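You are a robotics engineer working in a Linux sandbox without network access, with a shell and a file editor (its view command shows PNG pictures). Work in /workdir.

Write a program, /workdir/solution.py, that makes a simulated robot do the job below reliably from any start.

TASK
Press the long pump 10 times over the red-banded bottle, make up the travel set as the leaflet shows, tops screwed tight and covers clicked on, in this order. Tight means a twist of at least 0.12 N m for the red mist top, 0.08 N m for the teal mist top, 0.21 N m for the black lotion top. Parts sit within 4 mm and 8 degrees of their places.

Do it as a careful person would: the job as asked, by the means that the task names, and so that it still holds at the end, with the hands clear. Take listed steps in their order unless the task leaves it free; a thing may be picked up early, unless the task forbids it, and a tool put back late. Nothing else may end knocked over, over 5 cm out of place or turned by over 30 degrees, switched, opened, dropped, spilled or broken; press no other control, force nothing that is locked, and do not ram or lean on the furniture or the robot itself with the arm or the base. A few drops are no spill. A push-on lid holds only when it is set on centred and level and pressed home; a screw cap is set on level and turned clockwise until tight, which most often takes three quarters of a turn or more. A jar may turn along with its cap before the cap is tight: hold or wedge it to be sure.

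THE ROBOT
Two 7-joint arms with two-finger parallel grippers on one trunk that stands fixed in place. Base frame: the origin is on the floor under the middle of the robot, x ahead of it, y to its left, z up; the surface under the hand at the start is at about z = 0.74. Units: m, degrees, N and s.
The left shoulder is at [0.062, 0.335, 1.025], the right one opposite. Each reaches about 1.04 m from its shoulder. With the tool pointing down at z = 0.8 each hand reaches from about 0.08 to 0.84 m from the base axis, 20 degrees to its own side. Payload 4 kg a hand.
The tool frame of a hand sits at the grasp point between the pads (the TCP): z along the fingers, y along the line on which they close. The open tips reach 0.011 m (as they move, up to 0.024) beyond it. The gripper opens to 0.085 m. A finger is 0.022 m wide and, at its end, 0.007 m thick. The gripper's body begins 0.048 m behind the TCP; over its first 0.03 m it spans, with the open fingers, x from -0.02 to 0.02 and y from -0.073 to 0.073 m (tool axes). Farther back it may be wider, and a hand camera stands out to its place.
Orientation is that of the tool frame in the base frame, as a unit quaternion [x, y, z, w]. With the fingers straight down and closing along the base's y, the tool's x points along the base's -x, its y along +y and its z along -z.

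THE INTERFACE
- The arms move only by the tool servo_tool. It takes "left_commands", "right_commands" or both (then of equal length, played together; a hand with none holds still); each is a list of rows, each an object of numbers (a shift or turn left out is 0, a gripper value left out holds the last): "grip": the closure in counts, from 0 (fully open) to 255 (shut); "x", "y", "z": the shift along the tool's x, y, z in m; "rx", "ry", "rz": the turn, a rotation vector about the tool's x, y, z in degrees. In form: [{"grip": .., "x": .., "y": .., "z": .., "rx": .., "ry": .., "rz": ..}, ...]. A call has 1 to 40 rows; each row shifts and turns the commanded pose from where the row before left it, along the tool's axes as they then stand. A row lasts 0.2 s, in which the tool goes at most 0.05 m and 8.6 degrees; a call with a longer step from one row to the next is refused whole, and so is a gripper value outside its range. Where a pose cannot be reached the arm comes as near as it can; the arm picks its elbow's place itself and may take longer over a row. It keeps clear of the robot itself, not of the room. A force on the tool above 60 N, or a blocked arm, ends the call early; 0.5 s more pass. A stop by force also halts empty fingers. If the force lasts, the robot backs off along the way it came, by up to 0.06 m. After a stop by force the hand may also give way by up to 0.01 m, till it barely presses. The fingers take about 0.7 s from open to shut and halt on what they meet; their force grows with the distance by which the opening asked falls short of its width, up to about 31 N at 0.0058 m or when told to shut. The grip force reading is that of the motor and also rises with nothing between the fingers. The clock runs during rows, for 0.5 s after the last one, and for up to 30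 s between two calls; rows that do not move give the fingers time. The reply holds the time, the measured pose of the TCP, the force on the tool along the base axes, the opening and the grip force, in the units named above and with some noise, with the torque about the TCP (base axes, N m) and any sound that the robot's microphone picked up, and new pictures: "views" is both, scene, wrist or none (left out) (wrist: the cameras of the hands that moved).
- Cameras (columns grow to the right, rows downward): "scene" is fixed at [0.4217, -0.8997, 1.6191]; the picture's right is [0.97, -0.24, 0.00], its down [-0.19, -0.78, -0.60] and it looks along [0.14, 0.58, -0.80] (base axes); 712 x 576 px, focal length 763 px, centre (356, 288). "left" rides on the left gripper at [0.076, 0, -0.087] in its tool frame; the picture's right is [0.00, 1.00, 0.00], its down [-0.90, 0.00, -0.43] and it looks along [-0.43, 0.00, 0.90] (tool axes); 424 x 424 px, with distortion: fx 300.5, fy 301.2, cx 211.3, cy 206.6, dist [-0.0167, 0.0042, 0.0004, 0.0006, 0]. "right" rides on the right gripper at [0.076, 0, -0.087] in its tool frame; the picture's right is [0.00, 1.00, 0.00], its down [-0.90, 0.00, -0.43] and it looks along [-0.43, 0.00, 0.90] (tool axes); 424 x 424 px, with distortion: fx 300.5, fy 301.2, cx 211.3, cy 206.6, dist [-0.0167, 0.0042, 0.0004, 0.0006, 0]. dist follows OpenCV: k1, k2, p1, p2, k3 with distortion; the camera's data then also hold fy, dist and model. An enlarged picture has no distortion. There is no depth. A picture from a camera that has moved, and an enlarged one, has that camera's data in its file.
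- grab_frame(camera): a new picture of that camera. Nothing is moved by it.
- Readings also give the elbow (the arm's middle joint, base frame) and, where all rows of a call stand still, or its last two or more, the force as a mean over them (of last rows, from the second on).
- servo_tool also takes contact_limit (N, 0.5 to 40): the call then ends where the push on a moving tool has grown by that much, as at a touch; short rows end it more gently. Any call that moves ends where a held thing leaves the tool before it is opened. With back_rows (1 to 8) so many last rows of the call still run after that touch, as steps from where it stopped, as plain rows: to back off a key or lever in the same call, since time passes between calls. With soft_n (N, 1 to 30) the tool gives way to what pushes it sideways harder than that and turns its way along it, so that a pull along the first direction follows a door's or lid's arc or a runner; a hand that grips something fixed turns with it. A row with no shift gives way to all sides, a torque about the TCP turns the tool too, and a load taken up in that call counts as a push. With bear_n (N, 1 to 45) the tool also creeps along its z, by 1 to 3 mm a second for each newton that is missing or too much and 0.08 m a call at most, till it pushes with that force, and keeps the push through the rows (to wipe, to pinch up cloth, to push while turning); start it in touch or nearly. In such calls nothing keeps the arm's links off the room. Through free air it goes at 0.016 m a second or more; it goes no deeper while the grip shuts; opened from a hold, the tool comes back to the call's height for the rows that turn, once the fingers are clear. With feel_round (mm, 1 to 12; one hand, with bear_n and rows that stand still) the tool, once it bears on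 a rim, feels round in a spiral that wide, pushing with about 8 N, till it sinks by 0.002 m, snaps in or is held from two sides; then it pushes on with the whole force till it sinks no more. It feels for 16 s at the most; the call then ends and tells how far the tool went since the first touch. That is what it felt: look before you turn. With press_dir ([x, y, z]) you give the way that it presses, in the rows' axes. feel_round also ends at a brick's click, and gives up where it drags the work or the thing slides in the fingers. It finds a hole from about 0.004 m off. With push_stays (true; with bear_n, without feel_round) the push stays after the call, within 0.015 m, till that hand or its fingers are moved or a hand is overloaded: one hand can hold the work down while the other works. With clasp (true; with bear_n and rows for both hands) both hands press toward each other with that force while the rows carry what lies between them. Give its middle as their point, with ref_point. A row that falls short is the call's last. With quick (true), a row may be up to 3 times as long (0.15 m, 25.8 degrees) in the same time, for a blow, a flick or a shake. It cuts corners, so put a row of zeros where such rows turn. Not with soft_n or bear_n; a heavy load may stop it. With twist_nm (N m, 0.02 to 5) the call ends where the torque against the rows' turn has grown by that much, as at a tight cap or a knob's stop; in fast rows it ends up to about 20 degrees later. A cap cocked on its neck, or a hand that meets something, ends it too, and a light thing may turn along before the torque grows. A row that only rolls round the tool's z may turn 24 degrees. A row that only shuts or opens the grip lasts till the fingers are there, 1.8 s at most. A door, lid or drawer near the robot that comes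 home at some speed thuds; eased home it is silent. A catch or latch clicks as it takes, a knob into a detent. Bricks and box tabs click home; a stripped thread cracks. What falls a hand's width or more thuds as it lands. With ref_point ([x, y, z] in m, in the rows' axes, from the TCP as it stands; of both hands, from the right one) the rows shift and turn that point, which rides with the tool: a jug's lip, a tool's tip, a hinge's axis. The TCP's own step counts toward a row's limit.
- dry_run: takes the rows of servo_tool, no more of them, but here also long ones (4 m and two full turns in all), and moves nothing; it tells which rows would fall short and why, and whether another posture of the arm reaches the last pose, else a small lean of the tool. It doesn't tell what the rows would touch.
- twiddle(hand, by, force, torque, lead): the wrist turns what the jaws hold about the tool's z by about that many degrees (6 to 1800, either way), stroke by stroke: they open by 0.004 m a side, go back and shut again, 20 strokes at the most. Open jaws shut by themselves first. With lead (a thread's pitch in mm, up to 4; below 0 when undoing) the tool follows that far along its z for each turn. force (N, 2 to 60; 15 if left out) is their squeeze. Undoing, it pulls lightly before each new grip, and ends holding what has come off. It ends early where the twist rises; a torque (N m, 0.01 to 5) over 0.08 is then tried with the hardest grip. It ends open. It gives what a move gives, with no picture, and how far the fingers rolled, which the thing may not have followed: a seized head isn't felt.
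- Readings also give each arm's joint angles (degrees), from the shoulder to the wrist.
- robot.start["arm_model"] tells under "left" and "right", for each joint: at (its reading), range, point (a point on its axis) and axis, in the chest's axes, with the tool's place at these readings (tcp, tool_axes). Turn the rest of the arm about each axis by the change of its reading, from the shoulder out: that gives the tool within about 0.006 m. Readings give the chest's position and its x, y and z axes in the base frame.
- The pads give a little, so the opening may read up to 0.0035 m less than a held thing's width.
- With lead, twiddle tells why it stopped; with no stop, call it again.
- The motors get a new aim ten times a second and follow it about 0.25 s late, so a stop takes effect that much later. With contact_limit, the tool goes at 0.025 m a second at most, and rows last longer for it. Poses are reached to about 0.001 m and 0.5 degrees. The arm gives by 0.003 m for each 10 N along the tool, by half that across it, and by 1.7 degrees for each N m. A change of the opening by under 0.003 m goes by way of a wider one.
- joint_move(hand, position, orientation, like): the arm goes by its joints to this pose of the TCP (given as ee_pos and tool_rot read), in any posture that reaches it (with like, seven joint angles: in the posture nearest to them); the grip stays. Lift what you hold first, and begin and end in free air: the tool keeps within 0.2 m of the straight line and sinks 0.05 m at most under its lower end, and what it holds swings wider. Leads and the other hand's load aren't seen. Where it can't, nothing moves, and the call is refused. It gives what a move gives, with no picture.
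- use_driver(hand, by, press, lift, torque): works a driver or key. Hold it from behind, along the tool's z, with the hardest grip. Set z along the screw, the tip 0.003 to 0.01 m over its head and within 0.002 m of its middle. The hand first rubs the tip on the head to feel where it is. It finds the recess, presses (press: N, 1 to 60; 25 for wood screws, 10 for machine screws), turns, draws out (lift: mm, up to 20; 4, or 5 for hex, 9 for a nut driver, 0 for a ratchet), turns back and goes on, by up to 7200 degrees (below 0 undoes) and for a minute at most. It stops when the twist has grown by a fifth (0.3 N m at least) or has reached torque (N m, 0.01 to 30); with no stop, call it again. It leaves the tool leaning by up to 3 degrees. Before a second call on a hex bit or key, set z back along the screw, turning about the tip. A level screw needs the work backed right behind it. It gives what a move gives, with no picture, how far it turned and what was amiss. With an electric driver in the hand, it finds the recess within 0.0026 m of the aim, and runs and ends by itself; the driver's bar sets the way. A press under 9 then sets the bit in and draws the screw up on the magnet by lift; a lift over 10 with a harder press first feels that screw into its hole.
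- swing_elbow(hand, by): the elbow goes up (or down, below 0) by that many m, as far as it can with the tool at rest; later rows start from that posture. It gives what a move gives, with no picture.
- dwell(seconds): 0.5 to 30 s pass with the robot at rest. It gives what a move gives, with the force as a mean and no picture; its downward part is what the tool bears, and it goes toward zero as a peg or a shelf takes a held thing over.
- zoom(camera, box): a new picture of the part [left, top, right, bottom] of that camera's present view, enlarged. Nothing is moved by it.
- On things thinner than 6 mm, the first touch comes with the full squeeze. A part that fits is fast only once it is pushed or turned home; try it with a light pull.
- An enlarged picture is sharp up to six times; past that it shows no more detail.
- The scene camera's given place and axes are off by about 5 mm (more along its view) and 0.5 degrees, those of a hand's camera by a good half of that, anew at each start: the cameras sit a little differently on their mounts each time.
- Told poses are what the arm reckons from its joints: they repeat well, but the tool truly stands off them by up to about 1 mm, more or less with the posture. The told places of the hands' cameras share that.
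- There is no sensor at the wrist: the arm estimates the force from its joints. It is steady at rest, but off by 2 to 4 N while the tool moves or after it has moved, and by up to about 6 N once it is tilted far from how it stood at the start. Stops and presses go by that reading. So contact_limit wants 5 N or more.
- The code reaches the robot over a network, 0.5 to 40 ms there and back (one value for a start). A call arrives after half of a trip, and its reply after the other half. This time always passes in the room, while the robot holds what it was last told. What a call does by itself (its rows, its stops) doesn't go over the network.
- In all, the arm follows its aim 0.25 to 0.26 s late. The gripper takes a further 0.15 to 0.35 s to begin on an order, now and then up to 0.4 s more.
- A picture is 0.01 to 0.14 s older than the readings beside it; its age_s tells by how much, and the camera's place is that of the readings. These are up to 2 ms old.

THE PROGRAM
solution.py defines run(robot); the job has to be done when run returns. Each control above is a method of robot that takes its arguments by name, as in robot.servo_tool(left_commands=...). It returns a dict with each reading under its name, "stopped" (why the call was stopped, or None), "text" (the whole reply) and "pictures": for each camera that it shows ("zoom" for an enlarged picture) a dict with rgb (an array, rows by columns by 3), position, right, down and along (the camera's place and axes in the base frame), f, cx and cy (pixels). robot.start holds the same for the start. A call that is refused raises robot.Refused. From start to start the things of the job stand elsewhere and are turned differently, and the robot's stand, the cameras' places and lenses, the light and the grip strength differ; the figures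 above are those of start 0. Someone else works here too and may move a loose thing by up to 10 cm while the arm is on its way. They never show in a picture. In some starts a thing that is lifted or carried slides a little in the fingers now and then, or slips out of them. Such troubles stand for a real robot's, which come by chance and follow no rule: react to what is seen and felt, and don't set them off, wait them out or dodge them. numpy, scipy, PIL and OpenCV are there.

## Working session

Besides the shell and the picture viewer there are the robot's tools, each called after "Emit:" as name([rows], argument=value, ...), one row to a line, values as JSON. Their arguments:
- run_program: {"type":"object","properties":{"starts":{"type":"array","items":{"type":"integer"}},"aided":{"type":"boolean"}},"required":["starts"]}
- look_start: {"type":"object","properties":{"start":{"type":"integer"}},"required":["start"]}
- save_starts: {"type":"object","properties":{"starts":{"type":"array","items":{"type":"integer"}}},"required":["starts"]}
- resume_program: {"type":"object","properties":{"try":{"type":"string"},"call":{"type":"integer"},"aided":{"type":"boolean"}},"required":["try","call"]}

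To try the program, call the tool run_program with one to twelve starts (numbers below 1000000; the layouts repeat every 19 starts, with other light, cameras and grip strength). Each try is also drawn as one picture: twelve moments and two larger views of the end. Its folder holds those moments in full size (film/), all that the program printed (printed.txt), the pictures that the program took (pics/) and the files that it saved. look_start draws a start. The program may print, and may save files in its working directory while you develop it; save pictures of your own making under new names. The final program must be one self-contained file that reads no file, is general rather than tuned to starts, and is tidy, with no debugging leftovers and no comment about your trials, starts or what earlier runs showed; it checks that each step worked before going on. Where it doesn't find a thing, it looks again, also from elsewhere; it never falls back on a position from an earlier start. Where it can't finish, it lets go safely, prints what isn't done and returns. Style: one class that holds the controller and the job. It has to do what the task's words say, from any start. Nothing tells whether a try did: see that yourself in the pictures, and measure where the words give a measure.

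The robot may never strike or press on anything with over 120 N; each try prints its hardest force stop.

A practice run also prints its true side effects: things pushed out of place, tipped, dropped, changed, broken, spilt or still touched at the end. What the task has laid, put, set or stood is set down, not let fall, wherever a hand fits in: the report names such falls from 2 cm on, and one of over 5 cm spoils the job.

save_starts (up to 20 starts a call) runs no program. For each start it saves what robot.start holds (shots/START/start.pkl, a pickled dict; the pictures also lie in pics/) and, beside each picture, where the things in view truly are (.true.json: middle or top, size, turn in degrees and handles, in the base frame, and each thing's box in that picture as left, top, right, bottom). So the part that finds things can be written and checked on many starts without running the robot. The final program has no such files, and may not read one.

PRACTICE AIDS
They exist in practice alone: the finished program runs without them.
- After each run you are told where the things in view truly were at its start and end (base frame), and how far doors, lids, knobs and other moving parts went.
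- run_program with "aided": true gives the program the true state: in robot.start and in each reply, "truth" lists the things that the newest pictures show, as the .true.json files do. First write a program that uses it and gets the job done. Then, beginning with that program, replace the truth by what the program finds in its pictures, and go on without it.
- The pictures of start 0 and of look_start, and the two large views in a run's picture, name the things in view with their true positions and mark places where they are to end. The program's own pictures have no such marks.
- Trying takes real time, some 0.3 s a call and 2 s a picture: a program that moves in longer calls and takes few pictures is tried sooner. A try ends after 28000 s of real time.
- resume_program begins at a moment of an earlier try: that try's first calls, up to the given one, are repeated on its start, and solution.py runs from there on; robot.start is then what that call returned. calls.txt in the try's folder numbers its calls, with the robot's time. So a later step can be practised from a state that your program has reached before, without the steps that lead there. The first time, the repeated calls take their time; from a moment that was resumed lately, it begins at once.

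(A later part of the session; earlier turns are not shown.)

```bash
cd /workdir && cat src/a_head.py src/b_move.py
```

```text
"""Fill the red-banded bottle and make up the travel set.

The right hand does the work and its camera does all the looking.  The left hand holds each
bottle while its top is screwed on.  A pose is (x, y, z, yaw, pitch): at yaw 0 and pitch 0 the
fingers point down with the camera on the robot's side; pitch leans them away from the camera.
"""
import itertools
from functools import partial

import cv2
import numpy as np
from scipy import ndimage
from scipy.optimize import least_squares
from scipy.spatial.distance import cdist
from scipy.spatial.transform import Rotation

TABLE = 0.74
SHOULDER = {'left': np.array([0.062, 0.335, 1.025]), 'right': np.array([0.062, -0.335, 1.025])}
CAMERA, CAMERA_AXIS = np.array([0.076, 0, -0.087]), np.array([-0.429, 0, 0.903])    # in the tool's frame
SURVEY = [(0.36, -0.60, 1.06, -20, 10), (0.56, -0.52, 1.04, 0, 25), (0.54, -0.40, 1.03, 10, 30),
          (0.48, -0.26, 1.06, 70, 20), (0.56, -0.36, 1.05, 70, 25), (0.50, -0.44, 1.05, 90, 25),
          (0.54, -0.50, 1.08, 175, 15), (0.56, -0.36, 1.08, 190, 15), (0.44, -0.06, 1.05, 270, 0),
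          (0.56, -0.48, 1.07, 270, 20), (0.68, -0.42, 1.04, 285, 25)]
LEFT_PARK = (0.40, 0.40, 1.15)
# Where each hand starts its work, and the arm's joint angles there.
READY = {'left': np.array([0.43, 0.02, 0.99, 90, -80]), 'right': np.array([0.43, -0.50, 1.14, 0, 0])}
POSTURE = {'left': [20, 48, 22, 124, 84, -95, -11], 'right': [7, 16, 45, 76, -11, 92, -143]}
YAWS = np.arange(-40.0, 390, 10)
PITCHES = (0, 10, -10, 20, -20, 30, -30, 40, -40, 50)
STROKE = (290, 200, 110)                # the right hand's yaws on a top, from the left hand's heading
MAP_ORIGIN, MAP_SIZE, MAP_STEP = np.array([0.10, -1.00]), np.array([1.00, 1.30]), 0.005
WORK_MIDDLE, WORK_HALF = np.array([0.58, -0.42]), np.array([0.34, 0.46])

COLOURS = ('red', 'teal', 'black')
THINGS = ['pump', 'red bottle', 'teal bottle', 'black bottle', 'jar', 'red cover', 'teal cover',
          'red top', 'teal top', 'black top', 'caddy']
HOLES = {'red': -0.075, 'teal': -0.027, 'black': 0.021, 'jar': 0.073}   # along the caddy
CADDY_FLOOR, CADDY_TOP = 0.006, 0.030
BOTTLE_TALL = 0.091
RACK_TOP = 0.080
PUMP_TALL, PUMP_STROKE, SPOUT_REACH, PUMP_PRESSES = 0.208, 0.020, 0.062, 10
TUBE_LONG = 0.073
THREAD_PITCH, THREAD_TURN = 0.003, 540
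TOP_SET, TOP_TIGHT = 0.0847, 0.0798     # a top's collar over its bottle's foot
COVER_SEAT = 0.0133                     # a cover's rim over the foot of its top's collar

# How each kind of thing is gripped: its width, the room beside each finger, how far the finger
# tips reach past its axis, and the height over its foot that the fingers stay above.
GRIPS = {'bottle': (0.031, 0.008, 0.016, 0.047), 'top': (0.023, 0.006, 0.006, 0.002),
         'cover': (0.0185, 0.009, 0.009, 0.010), 'jar': (0.042, 0.008, 0.008, 0.028),
         'caddy': (0.068, 0.008, 0.012, 0.007)}
LIFTS = {'bottle': 0.015, 'top': TUBE_LONG + 0.012, 'cover': 0.02, 'jar': 0.02, 'caddy': 0.015}
# The least likeness at which a kind of thing counts as seen.
SURE = {'bottle': 0.18, 'top': 0.35, 'cover': 0.5, 'jar': 0.35, 'pump': 0.22, 'caddy': 0.45,
        'mark': 0.18, 'spout': 0.2, 'lotion spout': 0.14}
# Upright parts of each kind: (middle along it, half length, half width, rounding, low, high).
PARTS = {'bottle': [(0, 0, 0, 0.0157, 0, 0.076), (0, 0, 0, 0.0105, 0.076, BOTTLE_TALL)],
         'top': [(0, 0, 0, 0.0115, 0, 0.015), (0, 0, 0, 0.008, 0.015, 0.039), (0, 0, 0, 0.002, -TUBE_LONG, 0)],
         'spout': [(0.012, 0.009, 0, 0.006, 0.027, 0.036)],
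         'cover': [(0, 0, 0, 0.0095, 0, 0.028)], 'jar': [(0, 0, 0, 0.021, 0, 0.043)],
         'caddy': [(0, 0.1075, 0.034, 0, 0, CADDY_TOP)], 'rack': [(0, 0.035, 0.075, 0, 0, RACK_TOP - 0.002)],
         'pump': [(0, 0, 0, 0.037, 0, 0.140), (0, 0, 0, 0.017, 0.140, 0.170), (0, 0, 0, 0.013, 0.170, PUMP_TALL),
                  (0.032, 0.030, 0, 0.008, 0.190, PUMP_TALL)],
         'leaflet': [(0.1 + 0.5 * low, 0.1, 0.22, 0, low, low + 0.02) for low in np.arange(0, 0.27, 0.02)]}

# Colours are (red over green, green over blue, brightness) as logarithms, less those of the table.
# A tint gives the weights by which it stands out at an edge, then its lower and upper bounds.
TINTS = {'red': [(3, 0, 0), (0.35, -9, -9), (9, 0.4, 9)],
         'teal': [(-3, 0, 0), (-9, -0.65, -9), (-0.42, 0.05, 9)],
         'black': [(0, 0, -1.7), (-0.3, -9, -9), (0.2, 9, -0.6)],
         'grey': [(-4, -4, 0), (-0.4, -0.65, -9), (-0.06, -0.15, 9)],
         'light': [(0, 0, 4), (-9, -9, -9), (9, 9, 9)],
         'shade': [(0, 0, -2.5), (-9, -9, -9), (9, 9, 9)]}


def arc(tint, radius, height, first, last, count, inward=(-1, 0), alone=True):
    """Outline points on a level ring; angles count from the side that faces the camera.

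    inward is the step in (radius, height) onto the tinted side; alone says that the tint
    does not go on beyond the edge.
    """
    return [[radius, height, angle, *inward, alone, *np.ravel(TINTS[tint])]
            for angle in np.linspace(first, last, count)]


def flanks(tint, radius, low, high, count):
    """Outline points on the two sides of an upright cylinder."""
    return [row for height in np.linspace(low, high, count)
            for row in arc(tint, radius, height, -90, 90, 2)]


def outlines():
    """The outline of each thing, with heights counted from the face that it stands on."""
    shapes = {
        'jar': arc('grey', 0.0205, 0.043, 95, 265, 14) + arc('grey', 0.021, 0.0405, -65, 65, 8, alone=False)
        + arc('grey', 0.021, 0.0, -50, 50, 4, (0, 1)),
        'pump': arc('black', 0.0162, 0.144, -80, 80, 10) + flanks('black', 0.0162, 0.146, 0.157, 3)
        + arc('black', 0.013, PUMP_TALL, 110, 250, 8),
        'hole': arc('shade', 0.0164, CADDY_TOP, -170, 170, 20, alone=False),
        'big hole': arc('shade', 0.0219, CADDY_TOP, -170, 170, 20, alone=False),
        'neck': arc('light', 0.0105, 0.0787, -90, 90, 14, alone=False)
        + arc('light', 0.0093, 0.0797, -90, 90, 14, (1, 0), alone=False),
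    }
    for tint in COLOURS:
        shapes[tint + ' bottle'] = (arc(tint, 0.0156, 0.0360, -60, 60, 10, (0, 1))
                                    + arc(tint, 0.0156, 0.0538, -60, 60, 10, (0, -1))
                                    + flanks(tint, 0.0156, 0.042, 0.048, 2) + shapes['neck'][::3])
        shapes[tint + ' top'] = arc(tint, 0.0111, 0.001, -80, 80, 10) + flanks(tint, 0.0111, 0.003, 0.012, 3)
    shapes['black top'] += arc('black', 0.0075, 0.035, 120, 240, 5)
    for tint in COLOURS[:2]:
        shapes[tint + ' top'] += arc(tint, 0.0059, 0.0388, 90, 270, 8)
        shapes[tint + ' cover'] = arc(tint, 0.0087, 0.028, -171, 171, 20)
    return {name: np.array(rows, float) for name, rows in shapes.items()}


def heading(degrees):
    """The level unit vector of an azimuth."""
    angle = np.radians(degrees)
    return np.stack([np.cos(angle), np.sin(angle)], -1)


def azimuth(vector):
    return np.degrees(np.arctan2(vector[..., 1], vector[..., 0]))


def wrap(degrees):
    return (degrees + 180) % 360 - 180


def grid(centre, half, step):
    """A grid of places about a centre, as rows x columns x 2."""
    half = np.broadcast_to(half, 2)
    axes = [c + step * np.arange(-round(h / step), round(h / step) + 1) for c, h in zip(centre, half)]
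    return np.dstack(np.meshgrid(*axes, indexing='ij'))


def project(view, points):
    """Pixels of points in a picture; points behind the camera land far outside it."""
    seen = (points - view['place']) @ (view['lens'] @ view['axes']).T
    return (seen[..., :2] / np.maximum(seen[..., 2:], 1e-4)).astype(np.float32)


def cast(view, pixels, height):
    """Where the rays through pixels meet a level plane."""
    rays = np.c_[pixels, np.ones(len(pixels))] @ np.linalg.inv(view['lens']).T @ view['axes']
    return view['place'] + rays * (height - view['place'][2]) / rays[:, 2:]


def sample(image, pixels):
    """The image's values at an array of pixels."""
    flat = np.clip(pixels.reshape(-1, 2), -1, 1000)
    padded = np.resize(flat, (-(-len(flat) // 1024), 1024, 2))
    values = cv2.remap(image, padded, None, cv2.INTER_LINEAR, borderMode=cv2.BORDER_REPLICATE)
    return values.reshape(-1, *image.shape[2:])[:len(flat)].reshape(pixels.shape[:-1] + image.shape[2:])


def warmth(view, places, height):
    """How light and wood-coloured a picture is at places on a level plane."""
    points = np.concatenate([places, np.full_like(places[..., :1], height)], -1)
    return sample(view['image'], project(view, points)) @ [2, 2, 1]


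def in_sight(view, pixels):
    """Which pixels lie in the picture and clear of the fingers."""
    aside, row = np.abs(pixels[..., 0] - view['lens'][0, 2]), pixels[..., 1]
    between = aside < 2100 * view['gap'] / 2 + 5
    return (aside < 205) & (row > 4) & (row < np.where(between, 390, 230 + 200 * view['gap']))


def kind_of(name):
    return name.split()[-1]


def attitude(poses):
    """The tool's rotation at one pose or many."""
    angles = np.asarray(poses, float)[..., 3:5] * [1, -1]
    return Rotation.from_euler('ZY', angles, degrees=True) * Rotation.from_quat([0, 1, 0, 0])


def shifted(poses, level=(0, 0), up=0.0, back=0.0):
    """Poses moved by a level step, upward, and back along the fingers."""
    poses = np.array(poses, float)
    poses[..., :3] += attitude(poses).apply([0, 0, -back]) + [0, 0, up]
    poses[..., :2] += level
    return poses


def densify(path, step, turn):
    """The poses along a path of straight legs, at most a step and a turn apart."""
    legs = [np.array(path[:1], float)]
    for start, end in zip(path, path[1:]):
        change = np.subtract(end, start)
        count = max(np.linalg.norm(change[:3]) / step, np.hypot(*change[3:]) / turn, 1)
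        legs.append(np.linspace(start, end, int(np.ceil(count)) + 1)[1:])
    return np.vstack(legs)


def best_first(poses, costs):
    """The poses that will do, in the order of their costs."""
    order = np.argsort(costs)
    return np.asarray(poses)[order[np.isfinite(costs[order])]]


def finger_tip(gap):
    """How far the finger tips reach beyond the TCP at an opening."""
    return np.sqrt(0.0575 ** 2 - (gap / 2 - 0.0057) ** 2) - 0.033


def hand_balls(gap):
    """The hand at an opening, as balls (x, y, z, radius) in the tool's frame."""
    half, tip = gap / 2, finger_tip(gap)
    swing = 0.68 - 9.4 * gap
    knuckle = np.array([0.0306 + 0.0317 * np.cos(swing), -0.083 + 0.0317 * np.sin(swing)])
    joint = np.array([half + 0.0255, tip - 0.0505])
    finger = [(0.0075, half + 0.0035, tip - 0.0035, 0.0035), (0.0075, half + 0.0035, tip - 0.013, 0.0035),
              (0.006, half + 0.006, tip - 0.026, 0.006), (0.006, half + 0.015, tip - 0.039, 0.007),
              (0.006, *joint, 0.007), (0.005, *(joint + knuckle) / 2, 0.008), (0.005, *knuckle, 0.008),
              (0.013, half / 2 + 0.011, tip / 2 - 0.06, 0.007)]
    balls = [(a * x, b * y, z, radius) for x, y, z, radius in finger for a in (-1, 1) for b in (-1, 1)]
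    balls += [(0, y, -0.068, 0.02) for y in (-0.02, 0, 0.02)]
    balls += [(0, 0, -0.105, 0.04), (0, 0, -0.14, 0.044), (0, 0, -0.19, 0.048), (0, 0, -0.25, 0.048),
              (0, 0, -0.31, 0.06), (0.076, 0, -0.098, 0.026), (0.055, 0, -0.125, 0.026),
              (0.068, -0.025, -0.165, 0.03), (0.068, 0.025, -0.165, 0.03), (-0.05, 0, -0.105, 0.022)]
    return np.array(balls)


def open_gap(name):
    width, spare = GRIPS[kind_of(name)][:2]
    return width + 2 * spare


def gripping(name, place, base, yaw, pitch):
    """The poses in which the fingers grip a thing that stands at a place."""
    width, _, past, floor = GRIPS[kind_of(name)]
    lean = np.radians(pitch)
    height = base + floor + 0.011 * np.abs(np.sin(lean)) + past * np.cos(lean)
    poses = np.stack(np.broadcast_arrays(place[..., 0], place[..., 1], height, yaw, pitch), -1)
    return shifted(poses, back=finger_tip(width) - past)


def parts_of(name):
    return PARTS[kind_of(name)] + (PARTS['spout'] if name == 'black top' else [])


def skin_of(name, yaw):
    """Points on a thing's surface, from the middle of its foot."""
    points = []
    for middle, long, wide, rounding, low, high in parts_of(name):
        for along, side in itertools.product(np.unique(np.linspace(-long, long, 9)), {-wide, wide}):
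            ring = ((middle + along) * heading(yaw) + side * heading(yaw + 90)
                    + np.unique(rounding * heading(np.arange(0, 360, 60)), axis=0))
            points += [(*place, height) for place in ring for height in np.linspace(low, high, 3)]
    return np.array(points)


class TravelSet:
    """The controller and the job.  A step that cannot go on raises RuntimeError."""

    def __init__(self, robot):
        self.robot = robot
        self.now = dict(robot.start)
        self.shapes = outlines()
        self.mount, self.table = np.zeros(6), TABLE
        self.things = {}        # name: {'place': (x, y), 'base': height of its foot, 'yaw': degrees}
        self.held = None        # the right hand's load: {'name', 'foot': in the tool's frame, 'turn', 'pitch'}
        self.slots = {}         # where each top hangs in the rack
        self.placed = []        # the things that are in the set
        self.way = None         # the heading from which the left hand reaches the caddy
        self.clutter = None     # distances to whatever else stands on the table
        self.table_edge = 0.3
        self.presses = 0
        self.turned = 0         # how far the top in hand has been screwed on
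        self.heard = ''         # the sounds since this was last cleared

    # ---------------------------------------------------------------- moving

    def frame(self, hand='right'):
        return np.array(self.now[hand + '_ee_pos'], float), Rotation.from_quat(self.now[hand + '_tool_rot'])

    def pose(self, hand='right'):
        """The hand's pose, with the yaw counted on as the last joint stands."""
        place, rotation = self.frame(hand)
        yaw = azimuth(rotation.apply([0, 1, 0])) - 90
        fingers = rotation.apply([0, 0, 1])
        roll = self.now[hand + '_joint angles'][6]
        near = azimuth(place - SHOULDER[hand]) + 180 + (roll if hand == 'right' else -roll)
        pitch = np.degrees(np.arctan2(fingers[:2] @ heading(yaw), -fingers[2]))
        return np.r_[place, near + wrap(yaw - near), pitch]

    def gap(self, hand='right'):
        return self.now[hand + '_finger_gap']

    def servo(self, hand, rows, **options):
        """Play rows; gives why they were stopped, or None."""
        for first in range(0, len(rows), 40):
            self.now.update(self.robot.servo_tool(**{hand + '_commands': rows[first:first + 40]}, **options))
            self.heard += self.now['text'].partition('heard:')[2].partition('\n')[0]
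            if self.now['stopped']:
                break
        if self.held:
            self.track_load()
        return self.now['stopped']

    def track_load(self):
        """Note where the held thing is now; it is an error if it has left the fingers."""
        name = self.held['name']
        if self.gap() < 0.45 * GRIPS[kind_of(name)][0]:
            self.held = None
            self.things[name]['base'] = self.table + RACK_TOP * (kind_of(name) == 'top')
            raise RuntimeError(f'the {name} slipped out of the fingers')
        place, rotation = self.frame()
        foot = place + rotation.apply(self.held['foot'])
        self.things[name] = {'place': foot[:2], 'base': foot[2], 'yaw': wrap(self.pose()[3] + self.held['turn'])}

    def rows(self, hand, path, step, turn):
        """The rows that lead from where the hand is through the poses of a path."""
        poses = densify([self.pose(hand), *path], step, turn)
        rotations = Rotation.concatenate([self.frame(hand)[1], attitude(poses[1:])])
        shifts = rotations[:-1].inv().apply(np.diff(poses[:, :3], axis=0))
        turns = (rotations[:-1].inv() * rotations[1:]).as_rotvec(degrees=True)
        return [dict(zip(('x', 'y', 'z', 'rx', 'ry', 'rz'), map(float, row))) for row in np.c_[shifts, turns]]

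    def move(self, path, hand='right', step=0.04, gap=None, **options):
        """Go through poses in straight legs; gives why the hand was stopped, or None."""
        rows = self.rows(hand, path, step, 8.0)
        if gap is not None:
            rows[0]['grip'] = self.counts(gap)
        return self.servo(hand, rows, **options)

    def glide(self, path, hand='right', **options):
        """A move through free air, which nothing should stop."""
        stopped = self.move(path, hand, **options)
        if stopped or np.linalg.norm(self.frame(hand)[0] - path[-1][:3]) > 0.02:
            raise RuntimeError(f'the {hand} hand fell short: {stopped}')

    def settle(self, pose, hand='right', point=(0, 0, 0)):
        """Go to a nearby pose, and correct until a point of the tool is where that pose puts it."""
        aim = pose[:3] + attitude(pose).apply(point)
        self.glide([pose], hand, step=0.02)
        for _ in range(3):
            place, rotation = self.frame(hand)
            error = aim - place - rotation.apply(point)
            if np.linalg.norm(error[:2]) < 0.0006 and abs(error[2]) < 0.0015:
                break
            self.nudge(0.5 * error, hand)

    def nudge(self, shift, hand='right', rows=1, **options):
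        """Shift the commanded pose by a step in base axes."""
        step = self.frame(hand)[1].inv().apply(shift) / rows
        return self.servo(hand, [dict(zip('xyz', map(float, step)))] * rows, **options)

    @staticmethod
    def counts(gap):
        return int(np.interp(gap, [0, 0.0184, 0.0312, 0.0583, 0.085], [255, 200, 160, 80, 0]))

    def fingers(self, gap, hand='right'):
        self.servo(hand, [{'grip': self.counts(gap)}])

    def get_ready(self, hand):
        """Swing an arm into the posture from which it works."""
        pose = READY[hand]
        self.now.update(self.robot.joint_move(hand=hand, position=pose[:3].tolist(), like=POSTURE[hand],
                                              orientation=attitude(pose).as_quat().tolist()))

    def in_reach(self, path, hand='right'):
        rows = self.rows(hand, path, 0.15, 40)
        try:
            return 'short' not in self.robot.dry_run(**{hand + '_commands': rows})['text']
        except self.robot.Refused:
            return False

    # ---------------------------------------------------------------- planning

    def distances(self, points, skip, hand):
        """How far points are from the table, the things on it and the other hand, up to 0.1 m."""
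        nearest = np.minimum(points[:, 2] - self.table, 0.1)
        if self.clutter is not None:
            cells = (points - np.r_[MAP_ORIGIN, self.table]) / MAP_STEP
            nearest = np.minimum(nearest, ndimage.map_coordinates(self.clutter, cells.T, order=1, mode='nearest'))
        for name, thing in self.things.items():
            if name in skip or (self.held and name == self.held['name']):
                continue
            offset = points[:, :2] - thing['place']
            close = np.flatnonzero((offset ** 2).sum(1) < (0.45 if name == 'leaflet' else 0.2) ** 2)
            along, side = (offset[close] @ heading(thing['yaw'] + turn) for turn in (0, 90))
            height = points[close, 2] - thing['base']
            for middle, long, wide, rounding, low, high in parts_of(name):
                level = np.hypot(np.maximum(np.abs(along - middle) - long, 0), np.maximum(np.abs(side) - wide, 0))
                upright = np.maximum(np.maximum(low - height, height - high), 0)
                nearest[close] = np.minimum(nearest[close], np.hypot(np.maximum(level - rounding, 0), upright))
        other = 'left' if hand == 'right' else 'right'
        if other not in skip:
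            place, rotation = self.frame(other)
            balls = hand_balls(self.gap(other))
            close = np.flatnonzero(np.linalg.norm(points - place - rotation.apply([0, 0, -0.15]), axis=1) < 0.32)
            apart = cdist(points[close], place + rotation.apply(balls[:, :3])) - balls[:, 3]
            nearest[close] = np.minimum(nearest[close], apart.min(1))
        return nearest

    def room(self, poses, balls, skip=(), hand='right'):
        """The clearance of each ball at each pose."""
        poses = np.atleast_2d(poses)
        points = poses[:, None, :3] + balls[:, :3] @ attitude(poses).as_matrix().transpose(0, 2, 1)
        return self.distances(points.reshape(-1, 3), skip, hand).reshape(len(poses), -1) - balls[:, 3]

    @staticmethod
    def strain(poses, hand='right'):
        """How near the arm is to its limits at each pose: 0 at ease, 1 at about the limit."""
        poses = np.atleast_2d(poses)
        fingers = attitude(poses).apply([0, 0, 1])
        wrist = poses[:, :3] - 0.3095 * fingers - SHOULDER[hand]
        span = np.linalg.norm(wrist, axis=1)
        limits = [(span - (0.67 if hand == 'right' else 0.61)) / 0.06, (0.32 - span) / 0.06, np.zeros(len(poses))]
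        if hand == 'right':
            dip = np.arccos(np.clip((span ** 2 - 0.078) / (0.629 * span), -1, 1)) - np.arcsin(wrist[:, 2] / span)
            forearm = np.c_[heading(azimuth(wrist)) * np.cos(dip)[:, None], -np.sin(dip)]
            bend = np.degrees(np.arccos(np.clip((forearm * fingers).sum(1), -1, 1)))
            limits += [(np.abs(poses[:, 3] - azimuth(wrist) - 180) - 150) / 40, (bend - 100) / 17]
        return np.max(limits, 0)

    def hazard(self, poses, balls, skip=(), hand='right'):
        """A cost for each pose that grows as it nears things or the arm's limits; inf if it won't do."""
        room, strain = self.room(poses, balls, skip, hand), self.strain(poses, hand)
        nearness = np.clip(1 - room / 0.03, 0, 1) / np.maximum(room, 1e-4) * (0.001 + 0.12 * balls[:, 3]).clip(0, 0.004)
        return np.where((room.min(1) > 0.001) & (strain < 1), nearness.sum(1) + 0.5 * strain ** 2, np.inf)

    def load_balls(self):
        """The held thing as points in the tool's frame."""
        if not self.held:
            return np.zeros((0, 4))
        skin = attitude([0, 0, 0, 0, self.held['pitch']]).inv().apply(skin_of(self.held['name'], self.held['turn']))
        return np.c_[skin + self.held['foot'], np.zeros(len(skin))]

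    def come_clear(self):
        """Raise the right hand straight out of whatever it or its load is on or in."""
        balls = np.vstack([hand_balls(self.gap()), self.load_balls()])
        for _ in range(3):
            poses = np.array([shifted(self.pose(), up=up) for up in np.arange(0, 0.13, 0.005)])
            first = (self.room(poses, balls).min(1) > 0.003).argmax()
            if first:
                self.move([poses[first]], step=0.01)

    def route(self, goal, hand, gap):
        """A way to a pose that keeps clear of everything, rising or drawing back as needed, or None."""
        start = self.pose(hand)
        balls = hand_balls(self.gap(hand))
        if gap is not None:
            balls = np.unique(np.vstack([balls, hand_balls(gap)]), axis=0)
        if hand == 'right':
            balls = np.vstack([balls, self.load_balls()])

        def toll(path):
            poses = densify(path, 0.012, 5)[1:]
            leaving = (np.abs(poses - start) < [0.007, 0.007, 0.007, 3, 3]).all(1)
            costs = np.where(leaving, 0, self.hazard(poses, balls, hand=hand))
            return np.linalg.norm(np.diff(path, axis=0)[:, :3], axis=1).sum() + 0.1 * costs.sum()

        def exits(pose):
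            inward = SHOULDER[hand][:2] - pose[:2]
            inward *= 0.12 / np.linalg.norm(inward)
            rear = -0.09 * heading(pose[3]) * np.sign(pose[4] + 1)
            ways = [way for up in (0, 0.04, 0.08, 0.13, 0.19) for way in (
                [shifted(pose, up=up)], [shifted(pose, inward, up)],
                [shifted(pose, rear, min(up, 0.02)), shifted(pose, rear, up)])]
            return [(toll([pose, *way]), way) for way in ways]

        pairs = [(cost + more, out, back[::-1]) for (cost, out), (more, back) in itertools.product(exits(start), exits(goal))]
        bounds = [ends + np.linalg.norm(out[-1][:3] - back[0][:3]) for ends, out, back in pairs]
        ways = []
        for index in np.argsort(bounds):
            if bounds[index] > (ways[2][0] if len(ways) > 2 else 99):
                break
            ends, out, back = pairs[index]
            ways = sorted(ways + [(ends + toll([out[-1], back[0]]), [*out, *back, goal])], key=lambda way: way[0])
        for cost, path in ways[:8]:
            path = [b for a, b in zip([start] + path, path) if np.abs(b - a).max() > 1e-6] or [goal]
            if np.isfinite(cost) and self.in_reach(path, hand):
                return path
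        return None

    def travel(self, goals, hand='right', gap=None):
        """Go to the first of these poses to which there is a clear way; gives which it was."""
        for index, goal in enumerate(np.reshape(goals, (-1, 5))[:10]):
            path = self.route(goal, hand, gap)
            if path:
                self.glide(path, hand, step=0.025 if self.held else 0.04, gap=gap)
                return index
        raise RuntimeError(f'the {hand} hand has no clear way')
```

```bash
cd /workdir && cat src/c_see.py
```

```text
    # ---------------------------------------------------------------- seeing

    def develop(self, picture, gap):
        """A picture of the right camera, undistorted, in colours relative to the table's."""
        lens = np.array([[picture['f'], 0, picture['cx']],
                         [0, picture.get('fy', picture['f']), picture['cy']], [0, 0, 1]])
        rgb = picture['rgb']
        if picture.get('dist') is not None:
            rgb = cv2.undistort(rgb, lens, np.array(picture['dist'], float))
        image = cv2.GaussianBlur(np.log(rgb.astype(np.float32) + 6), (0, 0), 0.6)
        image = image @ np.float32([[1, 0, 1 / 3], [-1, 1, 1 / 3], [0, -1, 1 / 3]])
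        pixels = image[:230:3, ::3].reshape(-1, 3)
        warm = pixels[:, 0] + pixels[:, 1] > 0.35
        view = {'image': image - np.median(pixels[warm] if warm.any() else pixels, 0),
                'lens': lens, 'gap': gap,
                'told': (np.array(picture['position'], float),
                         np.array([picture['right'], picture['down'], picture['along']], float))}
        return self.mounted(view, self.mount)

    @staticmethod
    def mounted(view, mount):
        """The view with the camera shifted and turned on its mount."""
        place, axes = view['told']
        return dict(view, place=place + mount[:3] @ axes,
                    axes=Rotation.from_rotvec(mount[3:6]).as_matrix() @ axes)

    def flatten(self, view, step):
        """The picture laid out on the table, and which of its cells the camera sees."""
        cells = grid(MAP_ORIGIN + MAP_SIZE / 2, MAP_SIZE / 2, step)
        pixels = project(view, np.dstack([cells, np.full(cells.shape[:2], self.table)]))
        return sample(view['image'], pixels), in_sight(view, pixels)

    def grain_matches(self, views):
        """Patches of wood grain found in two views each: (view, view, pixels, pixels)."""
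        step, patch, play = 0.001, 24, 16
        reach = patch + play
        flats = []
        for view in views:
            image, seen = self.flatten(view, step)
            grey = np.ascontiguousarray(image[..., 2])
            flats.append((cv2.GaussianBlur(grey, (0, 0), 0.8) - cv2.GaussianBlur(grey, (0, 0), 6),
                          ndimage.minimum_filter(seen, 2 * reach + 1, mode='constant')))
        matches = []
        for (i, (one, seen)), (j, (other, also)) in itertools.combinations(enumerate(flats), 2):
            found = []
            for row, col in np.argwhere((seen & also)[::30, ::30]) * 30:
                fit = cv2.matchTemplate(other[row - reach:row + reach + 1, col - reach:col + reach + 1],
                                        one[row - patch:row + patch + 1, col - patch:col + patch + 1],
                                        cv2.TM_CCOEFF_NORMED)
                a, b = np.unravel_index(fit.argmax(), fit.shape)
                if fit[a, b] < 0.7 or min(a, b) < 1 or max(a, b) > 2 * play - 1:
                    continue
                peak = fit[a - 1:a + 2, b - 1:b + 2]
                mixed = (peak[2, 2] + peak[0, 0] - peak[2, 0] - peak[0, 2]) / 4
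                bend = -np.array([[peak[:, 1] @ [1, -2, 1], mixed], [mixed, peak[1] @ [1, -2, 1]]])
                if np.linalg.eigvalsh(bend)[0] > 0.003:
                    shift = np.linalg.solve(bend, [peak[2, 1] - peak[0, 1], peak[1, 2] - peak[1, 0]]) / 2
                    found.append([[row, col], [row + a - play + shift[0], col + b - play + shift[1]]])
            if found:
                points = np.dstack([MAP_ORIGIN + step * np.array(found), np.full((len(found), 2), self.table)])
                matches.append((i, j, project(views[i], points[:, 0]), project(views[j], points[:, 1])))
        return matches

    def calibrate(self, views):
        """Find how the camera sits on its mount, so that the table's grain agrees in all views."""
        matches = self.grain_matches(views)
        count = sum(len(match[2]) for match in matches)
        if count < 100:
            return views
        spread = np.array([0.003, 0.003, 0.006, 0.006, 0.006, 0.006, 0.001])

        def misfit(guess):
            seated = [self.mounted(view, guess * spread) for view in views]
            height = TABLE + guess[6] * spread[6]
            gaps = np.vstack([(cast(seated[i], a, height) - cast(seated[j], b, height))[:, :2]
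                              / (seated[i]['place'][2] - height) for i, j, a, b in matches]).ravel() / 0.0015
            return np.r_[np.sign(gaps) * np.sqrt(np.log1p(gaps ** 2) * 100 / count), guess]

        found = least_squares(misfit, np.zeros(7), max_nfev=60).x * spread
        self.mount, self.table = found[:6], TABLE + found[6]
        return [self.mounted(view, self.mount) for view in views]

    def likeness(self, view, shape, places, base, play, tinted=True):
        """How well an outline fits the picture at each place, from -1 to 1; 0 where out of sight.

        play is how far off, in metres, the place may be and still fit.  Unless tinted, the
        edges alone count, which places them more exactly.
        """
        radius, height, angle, out, up, alone = shape[:, :6].T
        weights, lower, upper = np.split(shape[:, 6:].astype(np.float32), 3, 1)
        seen = in_sight(view, project(view, np.c_[places, np.full(len(places), base + height.mean())]))
        fit = np.zeros(len(places))
        if not seen.any():
            return fit
        places = places[seen, None]
        toward = view['place'][:2] - places
        half = np.arccos(np.minimum(radius / np.linalg.norm(toward, axis=2), 0.5))
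        way = heading(azimuth(toward) + angle * half / (np.pi / 2))
        points = np.dstack([places + way * radius[:, None], np.broadcast_to(base + height, half.shape)])
        inward = np.dstack([way * out[:, None], np.broadcast_to(up, half.shape)])
        pixels = project(view, points)
        across = project(view, points + 0.001 * inward) - pixels
        length = np.maximum(1.6, play * view['lens'][0, 0] / np.linalg.norm(points - view['place'], axis=2))
        across *= (length / (np.linalg.norm(across, axis=2) + 1e-6))[..., None]
        inner, outer, beyond = (sample(view['image'], pixels + k * across) for k in (1, -1, -2.2))
        edges = ((inner - outer) * weights).sum(2)
        if tinted:
            within, without = (np.clip(np.minimum(colour - lower, upper - colour).min(2) / 0.15 + slack, 0, 1)
                               for colour, slack in ((inner, 1), (beyond, 0.3)))
            marks = np.tanh(edges) * within * (1 - alone * without)
            fit[seen] = marks.mean(1) - 0.5 * marks.std(1)
        else:
            fit[seen] = np.tanh(edges / 2).mean(1)
        return fit

    def agreement(self, views, shape, places, base, play, tinted=True):
        """The likeness at each place in the views that show it best."""
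        fits = np.sort([self.likeness(view, shape, places.reshape(-1, 2), base, play, tinted)
                        for view in views], 0)
        return np.average(fits[-3:], 0, [1, 2, 2][-len(views):]).reshape(places.shape[:-1])

    def sharpen(self, views, shape, place, base):
        """Home in on an outline near a place; gives the place and how well the outline fits."""
        for play, tinted in ((0.002, True), (0.001, False), (0.0005, False), (0.00025, False)):
            places = grid(place, 2 * play, play / 2)
            fits = self.agreement(views, shape, places, base, play, tinted)
            weights = np.maximum(fits - fits.max() + 0.02, 0) ** 2
            place = np.tensordot(weights, places, 2) / weights.sum()
        return place, float(self.agreement(views, shape, place[None], base, 0.0015)[0])

    def candidates(self, views, shape, base, centre, half):
        """The likeliest places of an outline in a region, as (place, fit), the best first."""
        places = grid(centre, half, 0.004 if np.max(half) > 0.02 else 0.002)
        fits = self.agreement(views, shape, places, base, 0.003 if np.max(half) > 0.02 else 0.0015)
        peaks = np.argwhere(fits == ndimage.maximum_filter(fits, 5))
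        peaks = peaks[np.argsort(-fits[tuple(peaks.T)])[:6]]
        found = [self.sharpen(views, shape, places[tuple(peak)], base) for peak in peaks]
        return sorted(found, key=lambda option: -option[1])

    def marks_of(self, slot):
        """The outlines that show at one of the caddy's holes, the highest first, as (shape, height of its foot)."""
        marks = [(self.shapes[name], self.things[name]['base']) for name in self.placed[::-1] if name.split()[0] == slot]
        if len(marks) == 1 and slot != 'jar':
            marks.insert(0, (self.shapes['neck'], marks[0][1]))
        return marks or [(self.shapes['big hole' if slot == 'jar' else 'hole'], self.table)]

    def find_caddy(self, views, centre, half):
        """The caddy's (x, y, yaw) from its holes and what stands in them, and how well they fit."""
        step = 0.003
        places = grid(centre, np.add(half, 0.08), step)
        along = np.array(list(HOLES.values()))
        maps = [np.max([self.agreement(views, shape, places, base, step) for shape, base in self.marks_of(slot)], 0)
                for slot in HOLES]
        best = (-np.inf, None)
        for yaw in range(0, 360, 2):
            shifts = np.round(along[:, None] * heading(yaw) / step).astype(int)
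            fits = sum(np.roll(fit, -shift, (0, 1)) for fit, shift in zip(maps, shifts))
            if fits.max() > best[0]:
                best = fits.max(), places[np.unravel_index(fits.argmax(), fits.shape)] + along[:, None] * heading(yaw)
        holes, fits = zip(*(max((self.sharpen(views, shape, hole, base) for shape, base in self.marks_of(slot)),
                                key=lambda option: option[1]) for hole, slot in zip(best[1], HOLES)))
        way, middle = np.polyfit(along, holes, 1, w=np.maximum(fits, 0.01) ** 2)
        return np.r_[middle, azimuth(way)], float(np.sort(fits)[1:].mean())

    def find_spout(self, views, place):
        """The azimuth of the long pump's spout, and how well it shows."""
        turns = np.arange(0, 360, 0.5)
        along = np.linspace(0.4, 0.92, 7)[:, None, None] * SPOUT_REACH
        fits = 0
        for view in views:
            def band(side):
                places = place + along * heading(turns) + side * heading(turns + 90)
                return warmth(view, places, self.table + PUMP_TALL - 0.006)
            middle = np.mean([band(side) for side in np.linspace(-0.005, 0.005, 5)], 0)
            marks = np.tanh(((band(0.018) + band(-0.018)) / 2 - middle) / 2)
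            fits = fits + (marks.mean(0) + marks.min(0)) / 2 / len(views)
        fits = ndimage.gaussian_filter1d(fits, 4, mode='wrap')
        return turns[fits.argmax()], fits.max()

    def find_lotion_spout(self, view):
        """The azimuth of the lotion top's spout, from its edges, and how well they show."""
        top = self.things['black top']
        turns = top['yaw'] + np.arange(-50, 50, 0.5)[:, None, None]
        shifts = np.linspace(-0.0015, 0.0015, 13)[:, None]

        def rim(out):
            along = np.r_[np.tile(np.linspace(0.010, 0.019, 7), 2), np.full(7, 0.021 + out)]
            side = np.r_[np.repeat([-0.0057 - out, 0.0057 + out], 7), np.linspace(-0.004, 0.004, 7)] + shifts
            places = top['place'] + along[:, None] * heading(turns) + side[..., None] * heading(turns + 90)
            return warmth(view, places, top['base'] + 0.036)

        fits = np.tanh((rim(0.0007) - rim(-0.0007)) / 2).mean(2) - 0.02 * (shifts[:, 0] / 0.001) ** 2
        fits = ndimage.gaussian_filter1d(fits.max(1), 2)
        return turns.ravel()[fits.argmax()], fits.max()

    def look(self):
        """A picture from the right hand at rest."""
        self.servo('right', [{}], views='wrist')
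        return self.develop(self.now['pictures']['right'], self.gap())

    def steady(self, pitch):
        """The nearest pitch that doesn't tip the held thing far."""
        return np.clip(pitch, self.held['pitch'] - 20, self.held['pitch'] + 20) if self.held else pitch

    def outlook(self, name, angles):
        """Pictures of a thing from above, for each (turn from outward, pitch) that the arm gets to."""
        thing, views = self.things[name], []
        target = np.r_[thing['place'], self.table + (0.19 if name == 'pump' else 0.04)]
        outward = azimuth(target - SHOULDER['right'])
        for turn, pitch in angles:
            poses, costs = [], []
            for far, more, lean in itertools.product((0.24, 0.28, 0.33, 0.38), (0, -20, 20), (0, -10, 10)):
                pose = np.r_[target, outward + turn + more, self.steady(pitch + lean)]
                pose[:3] -= attitude(pose).apply(CAMERA + far * np.array([-0.3, 0, 0.954]))
                poses.append(pose)
                costs.append(abs(far - 0.27) + abs(more) / 200 + abs(lean) / 100 + 20 * max(0.93 - pose[2], 0))
            costs = costs + self.hazard(poses, np.vstack([hand_balls(0.085), self.load_balls()]))
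            try:
                self.travel(best_first(poses, costs)[:3], gap=None if self.held else 0.085)
            except RuntimeError:
                continue
            views.append(self.look())
        return views

    def spot(self, name, views, centre, half):
        """Look for a thing in a region of the views; notes its place and tells whether it shows."""
        kind = kind_of(name)
        base = self.things[name]['base'] if name in self.things else self.table + RACK_TOP * (kind == 'top')
        yaw = self.things[name]['yaw'] if name in self.things else 0.0
        if kind == 'caddy':
            found, fit = self.find_caddy(views, centre, half)
            options = [(found[:2], fit)]
            yaw = found[2]
        else:
            others = [thing['place'] for other, thing in self.things.items()
                      if other != name and kind_of(other) in ('bottle', 'cover', 'jar', 'pump')
                      and abs(thing['base'] - base) < 0.003 and not (self.held and self.held['name'] == other)]
            shapes = [self.shapes[name]]
            if kind == 'bottle' and np.max(half) < 0.02:
                shapes.append(self.shapes['neck'])
            options = [(place, fit) for shape in shapes for place, fit in self.candidates(views, shape, base, centre, half)
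                       if all(np.linalg.norm(place - other) > 0.018 for other in others)]
        place, fit = max(options, key=lambda option: option[1], default=(None, 0))
        if fit < SURE[kind]:
            return False
        self.things[name] = {'place': place, 'base': base, 'yaw': yaw}
        if kind == 'caddy':
            for part in self.placed:
                self.things[part]['place'] = self.hole(part.split()[0])
        if kind == 'top' and base < self.table + RACK_TOP + 0.002:
            self.note_rack()
        return True

    def hole(self, slot):
        caddy = self.things['caddy']
        return caddy['place'] + HOLES[slot] * heading(caddy['yaw'])

    def note_rack(self):
        """Place the rack by the tops that stand in it; they face the robot."""
        names = [tint + ' top' for tint in COLOURS]
        if 'rack' not in self.things and all(name in self.things for name in names):
            places = np.array([self.things[name]['place'] for name in names])
            across = np.linalg.svd(places - places.mean(0))[2][1]
            yaw = azimuth(across * np.sign(-across[0]))
            self.things['rack'] = {'place': places.mean(0), 'base': self.table, 'yaw': yaw}
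            for name in names:
                self.things[name]['yaw'], self.slots[name] = yaw, self.things[name]['place']

    def search(self, name):
        """Look for a thing from several sides: around its last place, then all over the table."""
        views = self.outlook(name, ((40, 20), (90, 10), (160, -10)))
        if views and self.spot(name, views, self.things[name]['place'], 0.14):
            return
        for pose in SURVEY:
            self.travel([(*pose[:2], pose[2] + up, pose[3], self.steady(pose[4])) for up in (0, 0.05)])
            views.append(self.look())
        if not self.spot(name, views, WORK_MIDDLE, WORK_HALF):
            raise RuntimeError(f'the {name} is not to be found')

    def confirm(self, name, views, within=0.008):
        """Make sure of a thing's place, from elsewhere if the views don't show it; it is an error if it has moved."""
        last = self.things[name]
        if not (views and self.spot(name, views, last['place'], 0.008)):
            self.search(name)
        found = self.things[name]
        if np.linalg.norm(found['place'] - last['place']) > within or abs(wrap(found['yaw'] - last['yaw'])) > 4:
            raise RuntimeError(f'the {name} has been moved')

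    def map_table(self, views):
        """Find the table's near edge, the leaflet, and whatever else stands about."""
        cells = grid(MAP_ORIGIN + MAP_SIZE / 2, MAP_SIZE / 2, MAP_STEP)
        wood = seen = 0
        for view in views:
            image, inside = self.flatten(view, MAP_STEP)
            wood = wood + (inside & (np.abs(image[..., 0] - 0.01) < 0.12) & (np.abs(image[..., 1] - 0.06) < 0.29)
                           & (image[..., 2] > -0.9))
            seen = seen + inside
        share = wood / np.maximum(seen, 1)
        rise = np.convolve(share[:70, 40:200].mean(1), [1, 1, 1, -1, -1, -1], 'valid')
        self.table_edge = MAP_ORIGIN[0] + MAP_STEP * (rise.argmax() + 2.5)

        feet = grid((0.82, -0.42), (0.2, 0.22), MAP_STEP).reshape(-1, 2)
        best = (0.3, None)
        for yaw in range(-24, 25, 2):
            line = feet[:, None] + np.linspace(-0.2, 0.2, 21)[:, None] * heading(yaw + 90)
            before, behind = (sample(np.float32(share), np.float32((line + step * heading(yaw) - MAP_ORIGIN) / MAP_STEP)[..., ::-1])
                              for step in (-0.008, 0.008))
            fits = (before - behind).mean(1)
            if fits.max() > best[0]:
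                best = fits.max(), {'place': feet[fits.argmax()], 'base': self.table, 'yaw': yaw}
        if best[1]:
            self.things['leaflet'] = best[1]

        footing = np.min([self.footing(name, cells) for name in self.things], 0)
        taken = (wood == 0) & (cells[..., 0] > self.table_edge + 0.015) & (footing > 0.012)
        taken = ndimage.binary_opening(taken, np.ones((3, 3)))
        depth = ndimage.distance_transform_edt(taken) * MAP_STEP
        height = np.where(taken, np.clip(0.03 + 4 * (depth - 0.02), 0.03, 0.11), -1)
        solid = np.arange(0, 0.24, MAP_STEP) <= height[..., None]
        self.clutter = np.float32(ndimage.distance_transform_edt(~solid) * MAP_STEP - MAP_STEP / 2)

    def footing(self, name, places):
        """How far places on the table are from a thing, seen from above."""
        thing = self.things[name]
        along, side = ((places - thing['place']) @ heading(thing['yaw'] + turn) for turn in (0, 90))
        return np.min([np.hypot(np.maximum(np.abs(along - middle) - long, 0), np.maximum(np.abs(side) - wide, 0))
                       - rounding for middle, long, wide, rounding, _, _ in parts_of(name)], 0)
```

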